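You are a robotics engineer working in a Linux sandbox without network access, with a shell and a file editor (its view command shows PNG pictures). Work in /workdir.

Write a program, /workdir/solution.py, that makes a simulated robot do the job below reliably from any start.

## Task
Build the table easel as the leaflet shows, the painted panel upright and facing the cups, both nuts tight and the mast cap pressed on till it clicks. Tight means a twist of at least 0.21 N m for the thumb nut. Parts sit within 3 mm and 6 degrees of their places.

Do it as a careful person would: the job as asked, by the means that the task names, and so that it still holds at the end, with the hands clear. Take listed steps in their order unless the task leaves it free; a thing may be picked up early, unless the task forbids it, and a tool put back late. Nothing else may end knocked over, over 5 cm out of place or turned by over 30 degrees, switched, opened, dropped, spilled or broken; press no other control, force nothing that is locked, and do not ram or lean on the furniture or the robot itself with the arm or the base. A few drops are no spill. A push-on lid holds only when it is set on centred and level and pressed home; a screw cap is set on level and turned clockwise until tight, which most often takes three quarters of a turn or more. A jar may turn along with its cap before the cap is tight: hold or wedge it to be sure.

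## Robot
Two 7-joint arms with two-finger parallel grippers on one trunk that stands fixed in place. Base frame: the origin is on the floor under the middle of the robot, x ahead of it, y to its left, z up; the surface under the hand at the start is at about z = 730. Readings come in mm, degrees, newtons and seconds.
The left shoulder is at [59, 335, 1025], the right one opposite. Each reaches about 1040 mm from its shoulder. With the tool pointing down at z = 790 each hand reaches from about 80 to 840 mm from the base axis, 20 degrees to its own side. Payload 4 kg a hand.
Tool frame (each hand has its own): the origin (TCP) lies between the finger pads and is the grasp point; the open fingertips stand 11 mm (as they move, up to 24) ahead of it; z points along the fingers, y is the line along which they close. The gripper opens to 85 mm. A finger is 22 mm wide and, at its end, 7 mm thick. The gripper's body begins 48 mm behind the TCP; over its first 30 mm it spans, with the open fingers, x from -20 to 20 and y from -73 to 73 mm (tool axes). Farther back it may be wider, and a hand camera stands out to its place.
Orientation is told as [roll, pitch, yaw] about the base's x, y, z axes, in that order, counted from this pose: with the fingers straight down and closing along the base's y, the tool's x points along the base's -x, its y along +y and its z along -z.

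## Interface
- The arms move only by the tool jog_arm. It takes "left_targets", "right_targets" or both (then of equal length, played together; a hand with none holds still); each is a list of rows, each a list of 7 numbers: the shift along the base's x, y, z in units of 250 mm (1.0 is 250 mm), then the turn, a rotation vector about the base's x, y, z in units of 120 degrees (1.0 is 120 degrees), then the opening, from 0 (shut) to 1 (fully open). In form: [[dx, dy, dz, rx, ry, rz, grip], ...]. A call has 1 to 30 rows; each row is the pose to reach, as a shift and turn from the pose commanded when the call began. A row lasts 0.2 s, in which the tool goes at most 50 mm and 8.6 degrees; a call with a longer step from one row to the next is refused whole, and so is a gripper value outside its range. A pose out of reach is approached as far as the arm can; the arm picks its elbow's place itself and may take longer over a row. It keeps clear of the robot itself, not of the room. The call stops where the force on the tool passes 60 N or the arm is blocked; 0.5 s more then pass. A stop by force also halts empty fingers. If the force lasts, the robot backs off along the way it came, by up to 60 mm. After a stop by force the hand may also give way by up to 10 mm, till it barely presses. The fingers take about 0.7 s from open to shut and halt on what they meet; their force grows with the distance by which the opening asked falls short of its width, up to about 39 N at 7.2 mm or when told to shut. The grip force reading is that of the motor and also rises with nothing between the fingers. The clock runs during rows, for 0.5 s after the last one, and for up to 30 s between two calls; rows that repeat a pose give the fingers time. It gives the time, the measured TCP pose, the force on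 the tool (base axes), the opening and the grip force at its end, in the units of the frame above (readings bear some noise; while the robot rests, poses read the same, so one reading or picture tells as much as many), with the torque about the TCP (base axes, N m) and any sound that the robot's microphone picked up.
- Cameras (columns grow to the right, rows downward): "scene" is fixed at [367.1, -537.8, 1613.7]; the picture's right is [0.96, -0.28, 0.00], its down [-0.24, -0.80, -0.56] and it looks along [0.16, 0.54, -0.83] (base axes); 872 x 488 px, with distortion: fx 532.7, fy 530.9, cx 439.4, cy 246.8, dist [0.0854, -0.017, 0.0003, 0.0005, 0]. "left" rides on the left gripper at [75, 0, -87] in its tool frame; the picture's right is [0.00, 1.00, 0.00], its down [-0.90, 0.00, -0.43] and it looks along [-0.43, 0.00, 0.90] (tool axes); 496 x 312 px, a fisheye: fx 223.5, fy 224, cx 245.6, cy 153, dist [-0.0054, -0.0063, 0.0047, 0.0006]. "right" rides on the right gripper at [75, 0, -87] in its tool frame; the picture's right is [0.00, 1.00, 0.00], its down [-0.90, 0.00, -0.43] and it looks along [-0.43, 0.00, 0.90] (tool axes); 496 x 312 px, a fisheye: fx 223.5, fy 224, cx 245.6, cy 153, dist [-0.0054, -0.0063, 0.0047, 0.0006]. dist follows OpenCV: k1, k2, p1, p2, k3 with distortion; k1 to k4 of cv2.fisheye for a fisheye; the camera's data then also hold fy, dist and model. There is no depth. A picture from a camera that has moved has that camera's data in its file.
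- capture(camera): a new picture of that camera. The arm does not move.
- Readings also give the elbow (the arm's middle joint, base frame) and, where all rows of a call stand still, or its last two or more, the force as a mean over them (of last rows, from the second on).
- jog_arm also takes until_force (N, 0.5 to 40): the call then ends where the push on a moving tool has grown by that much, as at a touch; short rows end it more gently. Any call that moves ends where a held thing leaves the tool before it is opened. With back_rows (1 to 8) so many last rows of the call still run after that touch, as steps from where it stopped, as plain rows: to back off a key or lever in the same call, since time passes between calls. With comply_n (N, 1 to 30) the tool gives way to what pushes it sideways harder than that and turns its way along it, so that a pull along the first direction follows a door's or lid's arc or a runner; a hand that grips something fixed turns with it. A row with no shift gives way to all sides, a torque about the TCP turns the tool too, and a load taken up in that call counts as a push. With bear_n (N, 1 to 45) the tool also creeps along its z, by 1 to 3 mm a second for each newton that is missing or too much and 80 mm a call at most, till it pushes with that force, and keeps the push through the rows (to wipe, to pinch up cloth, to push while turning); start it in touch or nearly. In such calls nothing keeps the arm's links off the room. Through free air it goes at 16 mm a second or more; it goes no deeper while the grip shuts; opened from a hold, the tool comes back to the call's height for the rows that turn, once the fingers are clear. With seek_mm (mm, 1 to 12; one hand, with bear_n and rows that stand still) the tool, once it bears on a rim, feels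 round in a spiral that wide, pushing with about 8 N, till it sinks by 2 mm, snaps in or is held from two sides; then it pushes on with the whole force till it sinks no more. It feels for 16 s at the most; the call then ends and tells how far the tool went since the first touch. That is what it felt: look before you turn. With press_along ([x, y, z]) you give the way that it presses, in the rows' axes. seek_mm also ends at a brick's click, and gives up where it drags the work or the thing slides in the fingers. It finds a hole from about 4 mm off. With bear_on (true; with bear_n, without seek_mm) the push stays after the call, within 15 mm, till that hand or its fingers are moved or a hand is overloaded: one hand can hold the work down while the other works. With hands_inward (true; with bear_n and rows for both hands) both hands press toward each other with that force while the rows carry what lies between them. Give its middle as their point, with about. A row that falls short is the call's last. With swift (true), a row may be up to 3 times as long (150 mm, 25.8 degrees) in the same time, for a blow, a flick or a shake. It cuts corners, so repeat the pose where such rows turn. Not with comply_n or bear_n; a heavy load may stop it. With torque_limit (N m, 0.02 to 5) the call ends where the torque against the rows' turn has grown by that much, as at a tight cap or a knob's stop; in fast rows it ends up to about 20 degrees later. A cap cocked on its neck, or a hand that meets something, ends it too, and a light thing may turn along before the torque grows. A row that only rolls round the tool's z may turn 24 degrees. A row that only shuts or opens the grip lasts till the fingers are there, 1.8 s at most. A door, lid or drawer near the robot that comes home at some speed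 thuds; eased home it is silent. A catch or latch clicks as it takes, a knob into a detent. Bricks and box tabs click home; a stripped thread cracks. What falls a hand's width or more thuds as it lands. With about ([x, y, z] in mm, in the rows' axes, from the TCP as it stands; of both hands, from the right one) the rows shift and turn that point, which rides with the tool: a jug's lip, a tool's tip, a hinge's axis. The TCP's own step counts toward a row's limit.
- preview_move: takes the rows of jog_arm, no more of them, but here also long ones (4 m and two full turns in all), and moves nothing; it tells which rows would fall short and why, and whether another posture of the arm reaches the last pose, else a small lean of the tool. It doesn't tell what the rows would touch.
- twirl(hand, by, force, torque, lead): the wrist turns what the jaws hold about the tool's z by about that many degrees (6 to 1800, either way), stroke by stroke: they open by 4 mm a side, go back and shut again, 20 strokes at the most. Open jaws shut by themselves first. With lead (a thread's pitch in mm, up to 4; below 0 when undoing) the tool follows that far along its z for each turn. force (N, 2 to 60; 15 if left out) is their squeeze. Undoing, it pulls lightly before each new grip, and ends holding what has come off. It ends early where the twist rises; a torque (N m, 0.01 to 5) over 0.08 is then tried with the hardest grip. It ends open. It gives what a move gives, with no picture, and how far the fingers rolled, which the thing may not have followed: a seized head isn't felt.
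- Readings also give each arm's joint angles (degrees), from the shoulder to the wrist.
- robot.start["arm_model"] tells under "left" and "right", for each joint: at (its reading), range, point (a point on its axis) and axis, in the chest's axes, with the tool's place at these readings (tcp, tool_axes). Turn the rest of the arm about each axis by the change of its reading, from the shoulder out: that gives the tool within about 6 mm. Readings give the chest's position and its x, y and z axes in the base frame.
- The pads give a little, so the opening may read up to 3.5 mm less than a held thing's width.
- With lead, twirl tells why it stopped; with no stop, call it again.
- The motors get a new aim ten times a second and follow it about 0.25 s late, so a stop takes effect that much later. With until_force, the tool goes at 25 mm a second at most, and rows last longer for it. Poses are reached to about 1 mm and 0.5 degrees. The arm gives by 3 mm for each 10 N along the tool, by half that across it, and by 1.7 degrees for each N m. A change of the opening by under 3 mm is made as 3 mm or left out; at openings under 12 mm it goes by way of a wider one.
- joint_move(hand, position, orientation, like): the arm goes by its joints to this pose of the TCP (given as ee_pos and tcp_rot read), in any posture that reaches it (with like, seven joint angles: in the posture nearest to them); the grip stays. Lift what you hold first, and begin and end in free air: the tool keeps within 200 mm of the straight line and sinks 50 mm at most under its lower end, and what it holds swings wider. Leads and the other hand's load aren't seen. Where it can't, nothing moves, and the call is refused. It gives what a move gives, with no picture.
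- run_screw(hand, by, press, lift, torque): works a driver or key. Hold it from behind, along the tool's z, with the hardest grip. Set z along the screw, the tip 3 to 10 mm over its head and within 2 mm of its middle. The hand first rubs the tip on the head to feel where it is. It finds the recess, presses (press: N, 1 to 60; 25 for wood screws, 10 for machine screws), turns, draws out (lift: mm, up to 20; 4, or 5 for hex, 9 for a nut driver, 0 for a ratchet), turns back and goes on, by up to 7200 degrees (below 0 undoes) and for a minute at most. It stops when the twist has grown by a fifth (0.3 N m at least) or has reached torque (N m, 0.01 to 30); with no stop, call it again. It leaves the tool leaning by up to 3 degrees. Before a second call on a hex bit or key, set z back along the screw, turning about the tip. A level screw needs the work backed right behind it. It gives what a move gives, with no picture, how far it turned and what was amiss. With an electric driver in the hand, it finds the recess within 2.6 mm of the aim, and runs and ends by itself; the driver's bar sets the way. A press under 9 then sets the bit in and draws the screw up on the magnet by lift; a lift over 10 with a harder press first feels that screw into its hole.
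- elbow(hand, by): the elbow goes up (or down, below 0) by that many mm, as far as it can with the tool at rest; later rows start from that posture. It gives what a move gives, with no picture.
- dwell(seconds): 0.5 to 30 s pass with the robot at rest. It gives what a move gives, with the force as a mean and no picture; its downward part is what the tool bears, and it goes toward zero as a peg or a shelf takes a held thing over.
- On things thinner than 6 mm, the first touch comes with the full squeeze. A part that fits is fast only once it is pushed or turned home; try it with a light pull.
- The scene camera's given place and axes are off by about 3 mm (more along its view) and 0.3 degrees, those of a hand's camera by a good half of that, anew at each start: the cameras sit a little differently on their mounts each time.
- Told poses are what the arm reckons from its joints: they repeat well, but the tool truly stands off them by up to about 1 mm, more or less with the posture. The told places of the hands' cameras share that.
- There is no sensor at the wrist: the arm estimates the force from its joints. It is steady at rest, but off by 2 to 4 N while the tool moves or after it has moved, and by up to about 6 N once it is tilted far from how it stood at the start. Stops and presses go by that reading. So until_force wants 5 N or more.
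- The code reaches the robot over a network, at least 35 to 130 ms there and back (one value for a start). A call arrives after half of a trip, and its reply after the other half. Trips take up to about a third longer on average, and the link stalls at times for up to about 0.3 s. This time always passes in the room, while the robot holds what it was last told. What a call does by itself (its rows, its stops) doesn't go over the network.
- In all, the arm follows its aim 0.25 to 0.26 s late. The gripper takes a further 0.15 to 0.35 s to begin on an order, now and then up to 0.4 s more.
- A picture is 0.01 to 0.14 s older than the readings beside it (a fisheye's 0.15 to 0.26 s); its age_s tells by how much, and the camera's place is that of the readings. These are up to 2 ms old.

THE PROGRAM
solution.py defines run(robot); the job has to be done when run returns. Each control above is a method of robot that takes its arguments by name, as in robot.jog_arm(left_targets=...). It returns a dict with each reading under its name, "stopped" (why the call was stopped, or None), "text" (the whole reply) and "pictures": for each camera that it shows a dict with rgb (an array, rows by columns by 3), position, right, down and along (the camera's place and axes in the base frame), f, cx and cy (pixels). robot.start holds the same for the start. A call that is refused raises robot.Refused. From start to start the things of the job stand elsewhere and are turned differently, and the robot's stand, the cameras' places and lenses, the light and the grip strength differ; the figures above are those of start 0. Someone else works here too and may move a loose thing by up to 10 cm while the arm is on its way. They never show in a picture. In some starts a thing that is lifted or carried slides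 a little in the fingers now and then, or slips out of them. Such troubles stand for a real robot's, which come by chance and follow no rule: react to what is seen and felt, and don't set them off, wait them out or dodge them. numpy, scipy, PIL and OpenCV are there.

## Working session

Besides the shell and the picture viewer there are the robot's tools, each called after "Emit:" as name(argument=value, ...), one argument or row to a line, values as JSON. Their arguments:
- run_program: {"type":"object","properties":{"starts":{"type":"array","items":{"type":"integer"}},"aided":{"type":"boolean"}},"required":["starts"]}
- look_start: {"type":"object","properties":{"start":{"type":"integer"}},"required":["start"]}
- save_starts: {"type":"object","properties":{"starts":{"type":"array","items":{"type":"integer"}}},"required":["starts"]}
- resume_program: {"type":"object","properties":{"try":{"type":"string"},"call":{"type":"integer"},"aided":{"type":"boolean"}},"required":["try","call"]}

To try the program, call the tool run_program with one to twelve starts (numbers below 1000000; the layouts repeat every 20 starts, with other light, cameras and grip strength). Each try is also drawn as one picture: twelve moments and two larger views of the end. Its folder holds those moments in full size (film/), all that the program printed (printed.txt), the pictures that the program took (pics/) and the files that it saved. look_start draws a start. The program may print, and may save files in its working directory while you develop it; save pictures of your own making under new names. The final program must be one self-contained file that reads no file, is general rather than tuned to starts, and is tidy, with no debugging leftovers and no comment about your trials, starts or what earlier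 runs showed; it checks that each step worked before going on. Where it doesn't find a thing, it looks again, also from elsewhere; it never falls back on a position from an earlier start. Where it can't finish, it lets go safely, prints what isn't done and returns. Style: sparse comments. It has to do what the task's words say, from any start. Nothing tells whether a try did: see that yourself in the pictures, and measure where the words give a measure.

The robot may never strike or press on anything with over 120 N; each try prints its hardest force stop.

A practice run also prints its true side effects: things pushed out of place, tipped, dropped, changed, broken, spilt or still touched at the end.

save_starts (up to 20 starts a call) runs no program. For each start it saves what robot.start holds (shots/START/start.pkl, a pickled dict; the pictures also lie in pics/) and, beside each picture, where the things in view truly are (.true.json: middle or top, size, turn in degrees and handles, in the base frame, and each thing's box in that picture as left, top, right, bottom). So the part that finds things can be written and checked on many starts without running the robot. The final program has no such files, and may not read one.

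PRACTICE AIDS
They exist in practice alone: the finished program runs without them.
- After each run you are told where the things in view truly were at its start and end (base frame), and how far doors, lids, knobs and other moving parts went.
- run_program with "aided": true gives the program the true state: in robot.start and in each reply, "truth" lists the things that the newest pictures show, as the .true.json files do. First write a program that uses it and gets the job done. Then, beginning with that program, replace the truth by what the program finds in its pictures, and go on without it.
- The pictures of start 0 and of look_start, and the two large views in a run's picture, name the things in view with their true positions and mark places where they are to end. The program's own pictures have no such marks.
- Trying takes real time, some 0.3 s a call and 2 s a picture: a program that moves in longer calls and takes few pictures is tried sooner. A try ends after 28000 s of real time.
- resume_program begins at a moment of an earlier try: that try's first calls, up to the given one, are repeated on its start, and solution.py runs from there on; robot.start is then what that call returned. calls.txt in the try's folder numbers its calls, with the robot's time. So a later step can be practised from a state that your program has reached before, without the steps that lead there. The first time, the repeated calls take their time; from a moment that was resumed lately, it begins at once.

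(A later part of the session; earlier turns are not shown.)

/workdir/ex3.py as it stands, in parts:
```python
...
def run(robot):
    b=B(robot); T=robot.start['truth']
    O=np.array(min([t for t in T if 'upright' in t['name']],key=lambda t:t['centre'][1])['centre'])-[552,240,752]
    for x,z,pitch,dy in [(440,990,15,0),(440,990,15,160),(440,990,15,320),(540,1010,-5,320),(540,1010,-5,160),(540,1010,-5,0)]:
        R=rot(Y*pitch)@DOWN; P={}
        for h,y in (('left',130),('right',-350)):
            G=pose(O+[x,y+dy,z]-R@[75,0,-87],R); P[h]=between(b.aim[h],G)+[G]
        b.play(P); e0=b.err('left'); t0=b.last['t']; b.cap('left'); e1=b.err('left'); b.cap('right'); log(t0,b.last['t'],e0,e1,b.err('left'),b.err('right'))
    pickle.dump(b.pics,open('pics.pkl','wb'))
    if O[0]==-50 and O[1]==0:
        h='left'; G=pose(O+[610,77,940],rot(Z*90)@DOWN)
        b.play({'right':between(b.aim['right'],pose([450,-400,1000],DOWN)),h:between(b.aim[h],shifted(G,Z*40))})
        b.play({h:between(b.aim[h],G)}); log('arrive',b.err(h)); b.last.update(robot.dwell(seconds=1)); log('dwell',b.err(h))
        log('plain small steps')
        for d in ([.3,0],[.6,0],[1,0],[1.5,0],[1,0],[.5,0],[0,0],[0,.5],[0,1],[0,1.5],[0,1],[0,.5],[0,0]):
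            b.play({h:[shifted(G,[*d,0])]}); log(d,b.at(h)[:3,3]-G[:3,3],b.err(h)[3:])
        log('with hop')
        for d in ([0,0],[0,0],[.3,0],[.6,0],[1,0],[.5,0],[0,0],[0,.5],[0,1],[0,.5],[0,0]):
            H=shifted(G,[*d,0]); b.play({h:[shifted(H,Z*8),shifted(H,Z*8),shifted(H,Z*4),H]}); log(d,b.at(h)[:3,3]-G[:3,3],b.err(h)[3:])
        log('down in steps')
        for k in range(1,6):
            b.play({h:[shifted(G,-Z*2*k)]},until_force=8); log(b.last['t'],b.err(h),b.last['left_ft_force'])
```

Emit:
run_program(
  starts=[0,1,2,3,4,5,6,7,8,9],
  aided=true,
)

```text
start 0: the program ran to its end; ended at 12 s after 18 calls; force stops 0; side effects: none; picture: runs/012_start0/film.png
truly, at the start (base frame, mm): easel upright middle [602.0, 240.0, 752.0], turned -90.0 degrees; thick washer middle [465.0, -135.0, 752.0], turned -90.0 degrees; white water cup middle [576.0, -297.0, 759.0], turned 78.0 degrees; easel upright middle [602.0, 296.0, 752.0], turned -90.0 degrees; thick washer middle [465.0, -185.0, 752.0], turned -90.0 degrees; white water cup middle [789.0, -235.0, 747.0], turned -93.0 degrees; dark peg middle [553.0, -125.0, 750.0], turned -90.0 degrees; dark peg middle [553.0, -177.0, 750.0], turned -90.0 degrees; dark peg middle [537.0, -229.0, 750.0], turned -90.0 degrees; grooved ledge middle [474.0, 84.0, 757.0], turned -78.0 degrees; easel cross rail middle [590.0, 360.0, 753.0], turned 0.0 degrees; short mast middle [512.0, 427.0, 749.0], turned -90.0 degrees; painted panel middle [699.0, -245.0, 817.0], turned -90.0 degrees; panel clamp middle [618.0, 427.0, 753.0], turned -90.0 degrees; thumb nut middle [415.0, -255.0, 740.0], turned -131.0 degrees; thumb nut middle [510.0, -333.0, 749.0], turned 132.0 degrees
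truly, at the end (base frame, mm): easel upright middle [602.0, 240.0, 752.0], turned -90.0 degrees; thick washer middle [465.0, -135.0, 752.0], turned -90.0 degrees; white water cup middle [576.0, -297.0, 759.0], turned 78.0 degrees; easel upright middle [602.0, 296.0, 752.0], turned -90.0 degrees; thick washer middle [465.0, -185.0, 752.0], turned -90.0 degrees; white water cup middle [789.0, -235.0, 747.0], turned -93.0 degrees; dark peg middle [553.0, -125.0, 750.0], turned -90.0 degrees; dark peg middle [553.0, -177.0, 750.0], turned -90.0 degrees; dark peg middle [537.0, -229.0, 750.0], turned -90.0 degrees; grooved ledge middle [474.0, 84.0, 757.0], turned -78.0 degrees; easel cross rail middle [590.0, 360.0, 753.0], turned 0.0 degrees; short mast middle [512.0, 427.0, 749.0], turned -90.0 degrees; painted panel middle [699.0, -245.0, 817.0], turned -90.0 degrees; panel clamp middle [618.0, 427.0, 753.0], turned -90.0 degrees; thumb nut middle [415.0, -255.0, 740.0], turned -131.0 degrees; thumb nut middle [510.0, -333.0, 749.0], turned 132.0 degrees

start 1: the program ran to its end; ended at 12 s after 18 calls; force stops 0; side effects: none; picture: runs/012_start1/film.png
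truly, at the start (base frame, mm): easel upright middle [552.0, 240.0, 752.0], turned -90.0 degrees; thick washer middle [415.0, -135.0, 752.0], turned -90.0 degrees; white water cup middle [559.0, -340.0, 759.0], turned 136.0 degrees; easel upright middle [552.0, 296.0, 752.0], turned -90.0 degrees; thick washer middle [415.0, -185.0, 752.0], turned -90.0 degrees; white water cup middle [651.0, -141.0, 759.0], turned 17.0 degrees; dark peg middle [503.0, -125.0, 750.0], turned -90.0 degrees; dark peg middle [503.0, -177.0, 750.0], turned -90.0 degrees; dark peg middle [487.0, -229.0, 750.0], turned -90.0 degrees; grooved ledge middle [425.0, 55.0, 757.0], turned -90.0 degrees; easel cross rail middle [540.0, 360.0, 753.0], turned 0.0 degrees; short mast middle [462.0, 427.0, 749.0], turned -90.0 degrees; painted panel middle [648.0, -245.0, 817.0], turned -90.0 degrees; panel clamp middle [612.0, 495.0, 746.0], turned 111.0 degrees; thumb nut middle [454.0, -384.0, 742.0], turned -116.0 degrees; thumb nut middle [505.0, -270.0, 749.0], turned -13.0 degrees
truly, at the end (base frame, mm): easel upright middle [552.0, 240.0, 752.0], turned -90.0 degrees; thick washer middle [415.0, -135.0, 752.0], turned -90.0 degrees; white water cup middle [559.0, -340.0, 759.0], turned 136.0 degrees; easel upright middle [552.0, 296.0, 752.0], turned -90.0 degrees; thick washer middle [415.0, -185.0, 752.0], turned -90.0 degrees; white water cup middle [651.0, -141.0, 759.0], turned 17.0 degrees; dark peg middle [503.0, -125.0, 750.0], turned -90.0 degrees; dark peg middle [503.0, -177.0, 750.0], turned -90.0 degrees; dark peg middle [487.0, -229.0, 750.0], turned -90.0 degrees; grooved ledge middle [425.0, 55.0, 757.0], turned -90.0 degrees; easel cross rail middle [540.0, 360.0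, 753.0], turned 0.0 degrees; short mast middle [462.0, 427.0, 749.0], turned -90.0 degrees; painted panel middle [648.0, -245.0, 817.0], turned -90.0 degrees; panel clamp middle [612.0, 495.0, 746.0], turned 111.0 degrees; thumb nut middle [454.0, -384.0, 742.0], turned -116.0 degrees; thumb nut middle [505.0, -270.0, 749.0], turned -13.0 degrees

start 2: the program ran to its end; ended at 12 s after 18 calls; force stops 0; side effects: none; picture: runs/012_start2/film.png
truly, at the start (base frame, mm): easel upright middle [552.0, 340.0, 752.0], turned -90.0 degrees; thick washer middle [415.0, -35.0, 752.0], turned -90.0 degrees; white water cup middle [443.0, -240.0, 759.0], turned -175.0 degrees; easel upright middle [552.0, 396.0, 752.0], turned -90.0 degrees; thick washer middle [415.0, -85.0, 752.0], turned -90.0 degrees; white water cup middle [745.0, 255.0, 749.0], turned -94.0 degrees; dark peg middle [503.0, -25.0, 750.0], turned -90.0 degrees; dark peg middle [503.0, -77.0, 750.0], turned -90.0 degrees; dark peg middle [487.0, -129.0, 750.0], turned -90.0 degrees; grooved ledge middle [425.0, 155.0, 757.0], turned -90.0 degrees; easel cross rail middle [466.0, 600.0, 746.0], turned 0.0 degrees; short mast middle [462.0, 527.0, 749.0], turned -90.0 degrees; painted panel middle [648.0, -145.0, 817.0], turned -90.0 degrees; panel clamp middle [558.0, 497.0, 753.0], turned -38.0 degrees; thumb nut middle [547.0, -150.0, 749.0], turned 75.0 degrees; thumb nut middle [384.0, -209.0, 749.0], turned 111.0 degrees
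truly, at the end (base frame, mm): easel upright middle [552.0, 340.0, 752.0], turned -90.0 degrees; thick washer middle [415.0, -35.0, 752.0], turned -90.0 degrees; white water cup middle [443.0, -240.0, 759.0], turned -175.0 degrees; easel upright middle [552.0, 396.0, 752.0], turned -90.0 degrees; thick washer middle [415.0, -85.0, 752.0], turned -90.0 degrees; white water cup middle [745.0, 255.0, 749.0], turned -94.0 degrees; dark peg middle [503.0, -25.0, 750.0], turned -90.0 degrees; dark peg middle [503.0, -77.0, 750.0], turned -90.0 degrees; dark peg middle [487.0, -129.0, 750.0], turned -90.0 degrees; grooved ledge middle [425.0, 155.0, 757.0], turned -90.0 degrees; easel cross rail middle [466.0, 600.0, 746.0], turned 0.0 degrees; short mast middle [462.0, 527.0, 749.0], turned -90.0 degrees; painted panel middle [648.0, -145.0, 817.0], turned -90.0 degrees; panel clamp middle [558.0, 497.0, 753.0], turned -38.0 degrees; thumb nut middle [547.0, -150.0, 749.0], turned 75.0 degrees; thumb nut middle [384.0, -209.0, 749.0], turned 111.0 degrees

start 3: the program ran to its end; ended at 12 s after 18 calls; force stops 0; side effects: none; picture: runs/012_start3/film.png
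truly, at the start (base frame, mm): easel upright middle [502.0, 340.0, 752.0], turned -90.0 degrees; thick washer middle [365.0, -35.0, 752.0], turned -90.0 degrees; white water cup middle [471.0, -177.0, 759.0], turned 151.0 degrees; easel upright middle [502.0, 396.0, 752.0], turned -90.0 degrees; thick washer middle [365.0, -85.0, 752.0], turned -90.0 degrees; white water cup middle [545.0, -133.0, 759.0], turned 110.0 degrees; dark peg middle [453.0, -25.0, 750.0], turned -90.0 degrees; dark peg middle [453.0, -77.0, 750.0], turned -90.0 degrees; dark peg middle [437.0, -129.0, 750.0], turned -90.0 degrees; grooved ledge middle [375.0, 155.0, 757.0], turned -90.0 degrees; easel cross rail middle [490.0, 460.0, 753.0], turned 0.0 degrees; short mast middle [412.0, 527.0, 749.0], turned -90.0 degrees; painted panel middle [598.0, -145.0, 817.0], turned -90.0 degrees; panel clamp middle [556.0, 603.0, 743.0], turned 11.0 degrees; thumb nut middle [506.0, -236.0, 749.0], turned 113.0 degrees; thumb nut middle [326.0, -106.0, 749.0], turned 88.0 degrees
truly, at the end (base frame, mm): easel upright middle [502.0, 340.0, 752.0], turned -90.0 degrees; thick washer middle [365.0, -35.0, 752.0], turned -90.0 degrees; white water cup middle [471.0, -177.0, 759.0], turned 151.0 degrees; easel upright middle [502.0, 396.0, 752.0], turned -90.0 degrees; thick washer middle [365.0, -85.0, 752.0], turned -90.0 degrees; white water cup middle [545.0, -133.0, 759.0], turned 110.0 degrees; dark peg middle [453.0, -25.0, 750.0], turned -90.0 degrees; dark peg middle [453.0, -77.0, 750.0], turned -90.0 degrees; dark peg middle [437.0, -129.0, 750.0], turned -90.0 degrees; grooved ledge middle [375.0, 155.0, 757.0], turned -90.0 degrees; easel cross rail middle [490.0, 460.0, 753.0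], turned 0.0 degrees; short mast middle [412.0, 527.0, 749.0], turned -90.0 degrees; painted panel middle [598.0, -145.0, 817.0], turned -90.0 degrees; panel clamp middle [556.0, 603.0, 743.0], turned 11.0 degrees; thumb nut middle [506.0, -236.0, 749.0], turned 113.0 degrees; thumb nut middle [326.0, -106.0, 749.0], turned 88.0 degrees

start 4: the program ran to its end; ended at 14 s after 18 calls; force stops 0; side effects: none; picture: runs/012_start4/film.png
truly, at the start (base frame, mm): easel upright middle [452.0, 140.0, 752.0], turned -90.0 degrees; thick washer middle [315.0, -235.0, 752.0], turned -90.0 degrees; white water cup middle [364.0, -457.0, 759.0], turned 58.0 degrees; easel upright middle [452.0, 196.0, 752.0], turned -90.0 degrees; thick washer middle [315.0, -285.0, 752.0], turned -90.0 degrees; white water cup middle [551.0, -243.0, 759.0], turned -47.0 degrees; dark peg middle [403.0, -225.0, 750.0], turned -90.0 degrees; dark peg middle [403.0, -277.0, 750.0], turned -90.0 degrees; dark peg middle [387.0, -329.0, 750.0], turned -90.0 degrees; grooved ledge middle [277.0, -17.0, 757.0], turned -83.0 degrees; easel cross rail middle [395.0, 260.0, 753.0], turned -172.0 degrees; short mast middle [362.0, 327.0, 749.0], turned -90.0 degrees; painted panel middle [548.0, -345.0, 817.0], turned -90.0 degrees; panel clamp middle [527.0, 368.0, 749.0], turned 51.0 degrees; thumb nut middle [483.0, -208.0, 749.0], turned 128.0 degrees; thumb nut middle [462.0, -418.0, 749.0], turned 12.0 degrees
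truly, at the end (base frame, mm): easel upright middle [452.0, 140.0, 752.0], turned -90.0 degrees; thick washer middle [315.0, -235.0, 752.0], turned -90.0 degrees; white water cup middle [364.0, -457.0, 759.0], turned 58.0 degrees; easel upright middle [452.0, 196.0, 752.0], turned -90.0 degrees; thick washer middle [315.0, -285.0, 752.0], turned -90.0 degrees; white water cup middle [551.0, -243.0, 759.0], turned -47.0 degrees; dark peg middle [403.0, -225.0, 750.0], turned -90.0 degrees; dark peg middle [403.0, -277.0, 750.0], turned -90.0 degrees; dark peg middle [387.0, -329.0, 750.0], turned -90.0 degrees; grooved ledge middle [277.0, -17.0, 757.0], turned -83.0 degrees; easel cross rail middle [395.0, 260.0, 753.0], turned -172.0 degrees; short mast middle [362.0, 327.0, 749.0], turned -90.0 degrees; painted panel middle [548.0, -345.0, 817.0], turned -90.0 degrees; panel clamp middle [527.0, 368.0, 749.0], turned 51.0 degrees; thumb nut middle [483.0, -208.0, 749.0], turned 128.0 degrees; thumb nut middle [462.0, -418.0, 749.0], turned 12.0 degrees

start 5: the program ran to its end; ended at 46 s after 50 calls; force stops 0; side effects: none; picture: runs/012_start5/film.png
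truly, at the start (base frame, mm): easel upright middle [502.0, 240.0, 752.0], turned -90.0 degrees; thick washer middle [365.0, -135.0, 752.0], turned -90.0 degrees; white water cup middle [490.0, -325.0, 759.0], turned -26.0 degrees; easel upright middle [502.0, 296.0, 752.0], turned -90.0 degrees; thick washer middle [365.0, -185.0, 752.0], turned -90.0 degrees; white water cup middle [547.0, -257.0, 759.0], turned 149.0 degrees; dark peg middle [453.0, -125.0, 750.0], turned -90.0 degrees; dark peg middle [453.0, -177.0, 750.0], turned -90.0 degrees; dark peg middle [437.0, -229.0, 750.0], turned -90.0 degrees; grooved ledge middle [375.0, 55.0, 757.0], turned -90.0 degrees; easel cross rail middle [623.0, 451.0, 753.0], turned -47.0 degrees; short mast middle [412.0, 427.0, 749.0], turned -90.0 degrees; painted panel middle [598.0, -245.0, 817.0], turned -90.0 degrees; panel clamp middle [472.0, 484.0, 749.0], turned -79.0 degrees; thumb nut middle [314.0, -119.0, 740.0], turned 74.0 degrees; thumb nut middle [413.0, -353.0, 749.0], turned 153.0 degrees
truly, at the end (base frame, mm): easel upright middle [502.0, 240.0, 752.0], turned -90.0 degrees; thick washer middle [365.0, -135.0, 752.0], turned -90.0 degrees; white water cup middle [490.0, -325.0, 759.0], turned -26.0 degrees; easel upright middle [502.0, 296.0, 752.0], turned -90.0 degrees; thick washer middle [365.0, -185.0, 752.0], turned -90.0 degrees; white water cup middle [547.0, -257.0, 759.0], turned 149.0 degrees; dark peg middle [453.0, -125.0, 750.0], turned -90.0 degrees; dark peg middle [453.0, -177.0, 750.0], turned -90.0 degrees; dark peg middle [437.0, -229.0, 750.0], turned -90.0 degrees; grooved ledge middle [375.0, 55.0, 757.0], turned -90.0 degrees; easel cross rail middle [623.0, 451.0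, 753.0], turned -47.0 degrees; short mast middle [412.0, 427.0, 749.0], turned -90.0 degrees; painted panel middle [598.0, -245.0, 817.0], turned -90.0 degrees; panel clamp middle [472.0, 484.0, 749.0], turned -79.0 degrees; thumb nut middle [314.0, -119.0, 740.0], turned 74.0 degrees; thumb nut middle [413.0, -353.0, 749.0], turned 153.0 degrees

start 6: the program ran to its end; ended at 50 s after 50 calls; force stops 0; side effects: none; picture: runs/012_start6/film.png
truly, at the start (base frame, mm): easel upright middle [502.0, 240.0, 752.0], turned -90.0 degrees; thick washer middle [365.0, -135.0, 752.0], turned -90.0 degrees; white water cup middle [459.0, -304.0, 759.0], turned -84.0 degrees; easel upright middle [502.0, 296.0, 752.0], turned -90.0 degrees; thick washer middle [365.0, -185.0, 752.0], turned -90.0 degrees; white water cup middle [551.0, -315.0, 759.0], turned -45.0 degrees; dark peg middle [453.0, -125.0, 750.0], turned -90.0 degrees; dark peg middle [453.0, -177.0, 750.0], turned -90.0 degrees; dark peg middle [437.0, -229.0, 750.0], turned -90.0 degrees; grooved ledge middle [375.0, 55.0, 757.0], turned -90.0 degrees; easel cross rail middle [490.0, 360.0, 753.0], turned 0.0 degrees; short mast middle [412.0, 427.0, 749.0], turned -90.0 degrees; painted panel middle [598.0, -245.0, 817.0], turned -90.0 degrees; panel clamp middle [373.0, 497.0, 743.0], turned -25.0 degrees; thumb nut middle [390.0, -273.0, 749.0], turned -95.0 degrees; thumb nut middle [352.0, -227.0, 749.0], turned -13.0 degrees
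truly, at the end (base frame, mm): easel upright middle [502.0, 240.0, 752.0], turned -90.0 degrees; thick washer middle [365.0, -135.0, 752.0], turned -90.0 degrees; white water cup middle [459.0, -304.0, 759.0], turned -84.0 degrees; easel upright middle [502.0, 296.0, 752.0], turned -90.0 degrees; thick washer middle [365.0, -185.0, 752.0], turned -90.0 degrees; white water cup middle [551.0, -315.0, 759.0], turned -45.0 degrees; dark peg middle [453.0, -125.0, 750.0], turned -90.0 degrees; dark peg middle [453.0, -177.0, 750.0], turned -90.0 degrees; dark peg middle [437.0, -229.0, 750.0], turned -90.0 degrees; grooved ledge middle [375.0, 55.0, 757.0], turned -90.0 degrees; easel cross rail middle [490.0, 360.0, 753.0], turned 0.0 degrees; short mast middle [412.0, 427.0, 749.0], turned -90.0 degrees; painted panel middle [598.0, -245.0, 817.0], turned -90.0 degrees; panel clamp middle [373.0, 497.0, 743.0], turned -25.0 degrees; thumb nut middle [390.0, -273.0, 749.0], turned -95.0 degrees; thumb nut middle [352.0, -227.0, 749.0], turned -13.0 degrees

start 7: the program ran to its end; ended at 12 s after 18 calls; force stops 0; side effects: none; picture: runs/012_start7/film.png
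truly, at the start (base frame, mm): easel upright middle [602.0, 290.0, 752.0], turned -90.0 degrees; thick washer middle [465.0, -85.0, 752.0], turned -90.0 degrees; white water cup middle [430.0, -291.0, 759.0], turned -88.0 degrees; easel upright middle [602.0, 346.0, 752.0], turned -90.0 degrees; thick washer middle [465.0, -135.0, 752.0], turned -90.0 degrees; white water cup middle [689.0, -304.0, 759.0], turned 99.0 degrees; dark peg middle [553.0, -75.0, 750.0], turned -90.0 degrees; dark peg middle [553.0, -127.0, 750.0], turned -90.0 degrees; dark peg middle [537.0, -179.0, 750.0], turned -90.0 degrees; grooved ledge middle [475.0, 105.0, 757.0], turned -90.0 degrees; easel cross rail middle [590.0, 410.0, 753.0], turned 0.0 degrees; short mast middle [512.0, 477.0, 749.0], turned -90.0 degrees; painted panel middle [698.0, -195.0, 817.0], turned -90.0 degrees; panel clamp middle [648.0, 507.0, 752.0], turned -145.0 degrees; thumb nut middle [539.0, -338.0, 744.0], turned 177.0 degrees; thumb nut middle [633.0, -249.0, 749.0], turned 78.0 degrees
truly, at the end (base frame, mm): easel upright middle [602.0, 290.0, 752.0], turned -90.0 degrees; thick washer middle [465.0, -85.0, 752.0], turned -90.0 degrees; white water cup middle [430.0, -291.0, 759.0], turned -88.0 degrees; easel upright middle [602.0, 346.0, 752.0], turned -90.0 degrees; thick washer middle [465.0, -135.0, 752.0], turned -90.0 degrees; white water cup middle [689.0, -304.0, 759.0], turned 99.0 degrees; dark peg middle [553.0, -75.0, 750.0], turned -90.0 degrees; dark peg middle [553.0, -127.0, 750.0], turned -90.0 degrees; dark peg middle [537.0, -179.0, 750.0], turned -90.0 degrees; grooved ledge middle [475.0, 105.0, 757.0], turned -90.0 degrees; easel cross rail middle [590.0, 410.0,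 753.0], turned 0.0 degrees; short mast middle [512.0, 477.0, 749.0], turned -90.0 degrees; painted panel middle [698.0, -195.0, 817.0], turned -90.0 degrees; panel clamp middle [648.0, 507.0, 752.0], turned -145.0 degrees; thumb nut middle [539.0, -338.0, 744.0], turned 177.0 degrees; thumb nut middle [633.0, -249.0, 749.0], turned 78.0 degrees

start 8: the program ran to its end; ended at 12 s after 18 calls; force stops 0; side effects: none; picture: runs/012_start8/film.png
truly, at the start (base frame, mm): easel upright middle [502.0, 190.0, 752.0], turned -90.0 degrees; thick washer middle [365.0, -185.0, 752.0], turned -90.0 degrees; white water cup middle [529.0, -286.0, 759.0], turned -130.0 degrees; easel upright middle [502.0, 246.0, 752.0], turned -90.0 degrees; thick washer middle [365.0, -235.0, 752.0], turned -90.0 degrees; white water cup middle [641.0, 8.0, 759.0], turned -177.0 degrees; dark peg middle [453.0, -175.0, 750.0], turned -90.0 degrees; dark peg middle [453.0, -227.0, 750.0], turned -90.0 degrees; dark peg middle [437.0, -279.0, 750.0], turned -90.0 degrees; grooved ledge middle [361.0, -45.0, 757.0], turned 95.0 degrees; easel cross rail middle [429.0, 324.0, 753.0], turned -6.0 degrees; short mast middle [412.0, 377.0, 749.0], turned -90.0 degrees; painted panel middle [598.0, -295.0, 817.0], turned -90.0 degrees; panel clamp middle [507.0, 442.0, 747.0], turned 61.0 degrees; thumb nut middle [480.0, -349.0, 749.0], turned 179.0 degrees; thumb nut middle [489.0, -416.0, 749.0], turned 137.0 degrees
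truly, at the end (base frame, mm): easel upright middle [502.0, 190.0, 752.0], turned -90.0 degrees; thick washer middle [365.0, -185.0, 752.0], turned -90.0 degrees; white water cup middle [529.0, -286.0, 759.0], turned -130.0 degrees; easel upright middle [502.0, 246.0, 752.0], turned -90.0 degrees; thick washer middle [365.0, -235.0, 752.0], turned -90.0 degrees; white water cup middle [641.0, 8.0, 759.0], turned -177.0 degrees; dark peg middle [453.0, -175.0, 750.0], turned -90.0 degrees; dark peg middle [453.0, -227.0, 750.0], turned -90.0 degrees; dark peg middle [437.0, -279.0, 750.0], turned -90.0 degrees; grooved ledge middle [361.0, -45.0, 757.0], turned 95.0 degrees; easel cross rail middle [429.0, 324.0, 753.0], turned -6.0 degrees; short mast middle [412.0, 377.0, 749.0], turned -90.0 degrees; painted panel middle [598.0, -295.0, 817.0], turned -90.0 degrees; panel clamp middle [507.0, 442.0, 747.0], turned 61.0 degrees; thumb nut middle [480.0, -349.0, 749.0], turned 179.0 degrees; thumb nut middle [489.0, -416.0, 749.0], turned 137.0 degrees

start 9: the program ran to its end; ended at 12 s after 18 calls; force stops 0; side effects: none; picture: runs/012_start9/film.png
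truly, at the start (base frame, mm): easel upright middle [602.0, 340.0, 752.0], turned -90.0 degrees; thick washer middle [465.0, -35.0, 752.0], turned -90.0 degrees; white water cup middle [619.0, -315.0, 749.0], turned -5.0 degrees; easel upright middle [602.0, 396.0, 752.0], turned -90.0 degrees; thick washer middle [465.0, -85.0, 752.0], turned -90.0 degrees; white water cup middle [780.0, 41.0, 752.0], turned -86.0 degrees; dark peg middle [553.0, -25.0, 750.0], turned -90.0 degrees; dark peg middle [553.0, -77.0, 750.0], turned -90.0 degrees; dark peg middle [537.0, -129.0, 750.0], turned -90.0 degrees; grooved ledge middle [475.0, 155.0, 757.0], turned -90.0 degrees; easel cross rail middle [590.0, 460.0, 753.0], turned 0.0 degrees; short mast middle [512.0, 527.0, 749.0], turned -90.0 degrees; painted panel middle [698.0, -145.0, 817.0], turned -90.0 degrees; panel clamp middle [602.0, 583.0, 747.0], turned -24.0 degrees; thumb nut middle [541.0, -269.0, 749.0], turned 71.0 degrees; thumb nut middle [506.0, -189.0, 749.0], turned -64.0 degrees
truly, at the end (base frame, mm): easel upright middle [602.0, 340.0, 752.0], turned -90.0 degrees; thick washer middle [465.0, -35.0, 752.0], turned -90.0 degrees; white water cup middle [619.0, -315.0, 749.0], turned -5.0 degrees; easel upright middle [602.0, 396.0, 752.0], turned -90.0 degrees; thick washer middle [465.0, -85.0, 752.0], turned -90.0 degrees; white water cup middle [780.0, 41.0, 752.0], turned -86.0 degrees; dark peg middle [553.0, -25.0, 750.0], turned -90.0 degrees; dark peg middle [553.0, -77.0, 750.0], turned -90.0 degrees; dark peg middle [537.0, -129.0, 750.0], turned -90.0 degrees; grooved ledge middle [475.0, 155.0, 757.0], turned -90.0 degrees; easel cross rail middle [590.0, 460.0, 753.0], turned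 0.0 degrees; short mast middle [512.0, 527.0, 749.0], turned -90.0 degrees; painted panel middle [698.0, -145.0, 817.0], turned -90.0 degrees; panel clamp middle [602.0, 583.0, 747.0], turned -24.0 degrees; thumb nut middle [541.0, -269.0, 749.0], turned 71.0 degrees; thumb nut middle [506.0, -189.0, 749.0], turned -64.0 degrees
```

```bash
cd /workdir; cat runs/012_start5/log.txt; sed -n 7,50p runs/012_start6/log.txt; grep -l '!!' runs/012*/log.txt
```

```text
1.9 1.9 [-0.03 -0.3  -0.25 -0.1  -0.2  -0.27] [-0.03 -0.3  -0.25 -0.1  -0.2  -0.27] [-0.03 -0.3  -0.25 -0.1  -0.2  -0.27] [-0.33  0.    0.05 -0.1   0.2  -0.27]
4.5 4.5 [-0.13 -0.2  -0.25 -0.   -0.1  -0.1 ] [-0.13 -0.2  -0.25 -0.   -0.1  -0.1 ] [-0.13 -0.2  -0.25 -0.   -0.1  -0.1 ] [-0.13  0.4   0.65 -0.1   0.1  -0.27]
6.9 6.9 [ 0.07 -0.2  -0.25 -0.   -0.1  -0.1 ] [ 0.07 -0.2  -0.25 -0.   -0.1  -0.1 ] [ 0.07 -0.2  -0.25 -0.   -0.1  -0.1 ] [ 0.37 -0.7   0.15 -0.1   0.2  -0.27]
8.3 8.3 [ 0.6  -0.5  -0.47  0.    0.1   0.  ] [ 0.6  -0.5  -0.47  0.    0.1   0.  ] [ 0.6  -0.5  -0.47  0.    0.1   0.  ] [ 0.3  -0.5   0.43 -0.1   0.1  -0.21]
10.1 10.1 [ 0.   -0.2   0.13  0.1   0.1   0.01] [ 0.   -0.2   0.13  0.1   0.1   0.01] [ 0.   -0.2   0.13  0.1   0.1   0.01] [-0.1  -0.2   0.53  0.    0.1  -0.2 ]
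12.0 12.0 [-0.1  -0.1   0.03  0.1   0.1   0.01] [-0.1  -0.1   0.03  0.1   0.1   0.01] [-0.1  -0.1   0.03  0.1   0.1   0.01] [-0.3  -0.4   0.53 -0.1   0.1  -0.21]
arrive [ 0.   0.2 -0.2  0.1 -0.1 -0.1]
dwell [ 0.1  0.1  0.1  0.1 -0.1 -0.1]
plain small steps
[0.3, 0] [0.1 0.1 0. ] [ 0.1 -0.1 -0.1]
[0.6, 0] [0.1 0.1 0. ] [ 0.1 -0.1 -0.1]
[1, 0] [0.9 0.  0.2] [ 0.1 -0.1 -0.1]
[1.5, 0] [ 1.5 -0.6  0.1] [ 0.1 -0.1 -0.1]
[1, 0] [ 1.5 -0.6  0.1] [ 0.1 -0.1 -0.1]
[0.5, 0] [ 1.5 -0.6  0.1] [ 0.1 -0.1 -0.1]
[0, 0] [0.  0.1 0.2] [ 0.1 -0.1 -0.1]
[0, 0.5] [0.  0.1 0.2] [ 0.1 -0.1 -0.1]
[0, 1] [-0.4  1.  -0.2] [ 0.1 -0.1 -0.1]
[0, 1.5] [-0.3  1.   0.1] [ 0.1 -0.1 -0.1]
[0, 1] [-0.4  1.   0. ] [ 0.1 -0.1 -0.1]
[0, 0.5] [ 0.  -0.3  0.1] [ 0.1 -0.1 -0.1]
[0, 0] [ 0.  -0.2 -0.1] [ 0.1 -0.1 -0.1]
with hop
[0, 0] [ 0.3 -0.4 -0.2] [ 0.1 -0.1 -0.1]
[0, 0] [ 0.2 -0.2 -0.3] [ 0.1 -0.1 -0.1]
[0.3, 0] [ 0.4 -0.6 -0.2] [ 0.1 -0.1 -0.1]
[0.6, 0] [ 0.4 -0.5 -0.4] [ 0.1 -0.1 -0.1]
[1, 0] [ 1.2  0.  -0.2] [ 0.1 -0.1 -0.1]
[0.5, 0] [1.2 0.1 0.2] [ 0.1 -0.1 -0.1]
[0, 0] [ 0.3 -0.6 -0.1] [ 0.1 -0.1 -0.1]
[0, 0.5] [-0.5  0.4 -0.2] [ 0.1 -0.1 -0.1]
[0, 1] [ 0.   0.6 -0.1] [ 0.1 -0.1 -0.1]
[0, 0.5] [ 0.5  0.  -0.3] [ 0.1 -0.1 -0.1]
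[0, 0] [ 0.5 -0.3 -0.6] [ 0.1 -0.1 -0.1]
down in steps
42.6 [ 0.4 -0.2 -0.3  0.1 -0.1 -0.1] [-2.1, 1.2, -0.8]
43.4 [ 0.4 -0.2  0.5  0.1 -0.1 -0.1] [-2.2, 0.6, 0.7]
44.1 [ 0.3 -0.1  0.4  0.1 -0.1 -0.1] [-0.7, -0.2, -0.6]
44.9 [ 0.2 -0.1 -0.2  0.1 -0.1 -0.1] [-1.5, 0.8, -1.8]
45.6 [ 0.6  0.  -0.4  0.1 -0.1 -0.1] [-1.7, 1.6, -0.7]
arrive [ 0.2 -0.1  0.6  0.1 -0.1  0.1]
dwell [-0.1 -0.1  0.4  0.1 -0.1  0.1]
plain small steps
[0.3, 0] [-0.1 -0.1  0.4] [ 0.1 -0.1  0.1]
[0.6, 0] [ 1.2 -0.2  0.1] [ 0.1 -0.1  0.1]
[1, 0] [ 1.1 -0.2  0.1] [ 0.1 -0.1  0.1]
[1.5, 0] [ 1.1 -0.2  0.1] [ 0.1 -0.1  0.1]
[1, 0] [ 1.1 -0.2  0.1] [ 0.1 -0.1  0.1]
[0.5, 0] [ 1.1 -0.2  0.1] [ 0.1 -0.1  0.1]
[0, 0] [-0.1  0.2 -0.1] [0.1 0.  0.1]
[0, 0.5] [-0.1  0.   0.1] [ 0.1 -0.1  0.1]
[0, 1] [0.2 1.1 0.1] [ 0.1 -0.1  0.1]
[0, 1.5] [0.3 1.  0.3] [ 0.1 -0.1  0.1]
[0, 1] [0.2 1.  0.2] [ 0.1 -0.1  0.1]
[0, 0.5] [0.2 1.  0.2] [ 0.1 -0.1  0.1]
[0, 0] [-0.1 -0.3  0.3] [ 0.1 -0.1  0.1]
with hop
[0, 0] [-0.1 -0.3  0.3] [ 0.1 -0.1  0.1]
[0, 0] [-0.2 -0.4 -0.5] [0.1 0.  0.1]
[0.3, 0] [ 0.7 -0.2 -0.2] [0.1 0.  0.1]
[0.6, 0] [ 0.8 -0.3  0. ] [ 0.1 -0.1  0.1]
[1, 0] [0.8 0.  0.1] [ 0.1 -0.1  0.1]
[0.5, 0] [ 0.8 -0.1  0. ] [ 0.1 -0.1  0.1]
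[0, 0] [ 0.4  0.1 -0.1] [0.1 0.  0.1]
[0, 0.5] [0.5 0.2 0.2] [0.1 0.  0.1]
[0, 1] [ 0.   1.  -0.5] [ 0.1 -0.  -0. ]
[0, 0.5] [0.1 0.1 0.2] [0.1 0.  0.1]
[0, 0] [0.1 0.  0.1] [ 0.1 -0.1  0.1]
down in steps
46.2 [-0.2  0.1  0.1  0.1 -0.1  0.1] [-1.0, -0.1, 0.5]
47.1 [-0.1  0.1  0.4  0.1 -0.1  0.1] [-0.8, -0.2, 0.9]
47.9 [-0.2 -0.2 -0.1  0.1  0.   0.1] [-0.9, -0.9, 0.8]
48.8 [-0.2 -0.3  0.4  0.1 -0.1  0.1] [-0.9, -0.6, 0.6]
49.6 [-0.1 -0.4  0.3  0.1 -0.1  0.1] [-0.5, -0.8, 0.3]
runs/012_start9/log.txt
```

```bash
cd /workdir && grep '!!' runs/012_start9/log.txt | cut -c1-300; sed -i 's/if O\[0\]==-50 and O\[1\]==0:/if False:/' ex3.py && cat src/a_geom.py ex3.py > solution.py
```

```text
!! None ['right hand out of reach, approached as far as the arm can: row 3 (row 3: joint 4 at its end (1 is at the shoulder); short by 13.0 mm and 1.0 degrees)']
```

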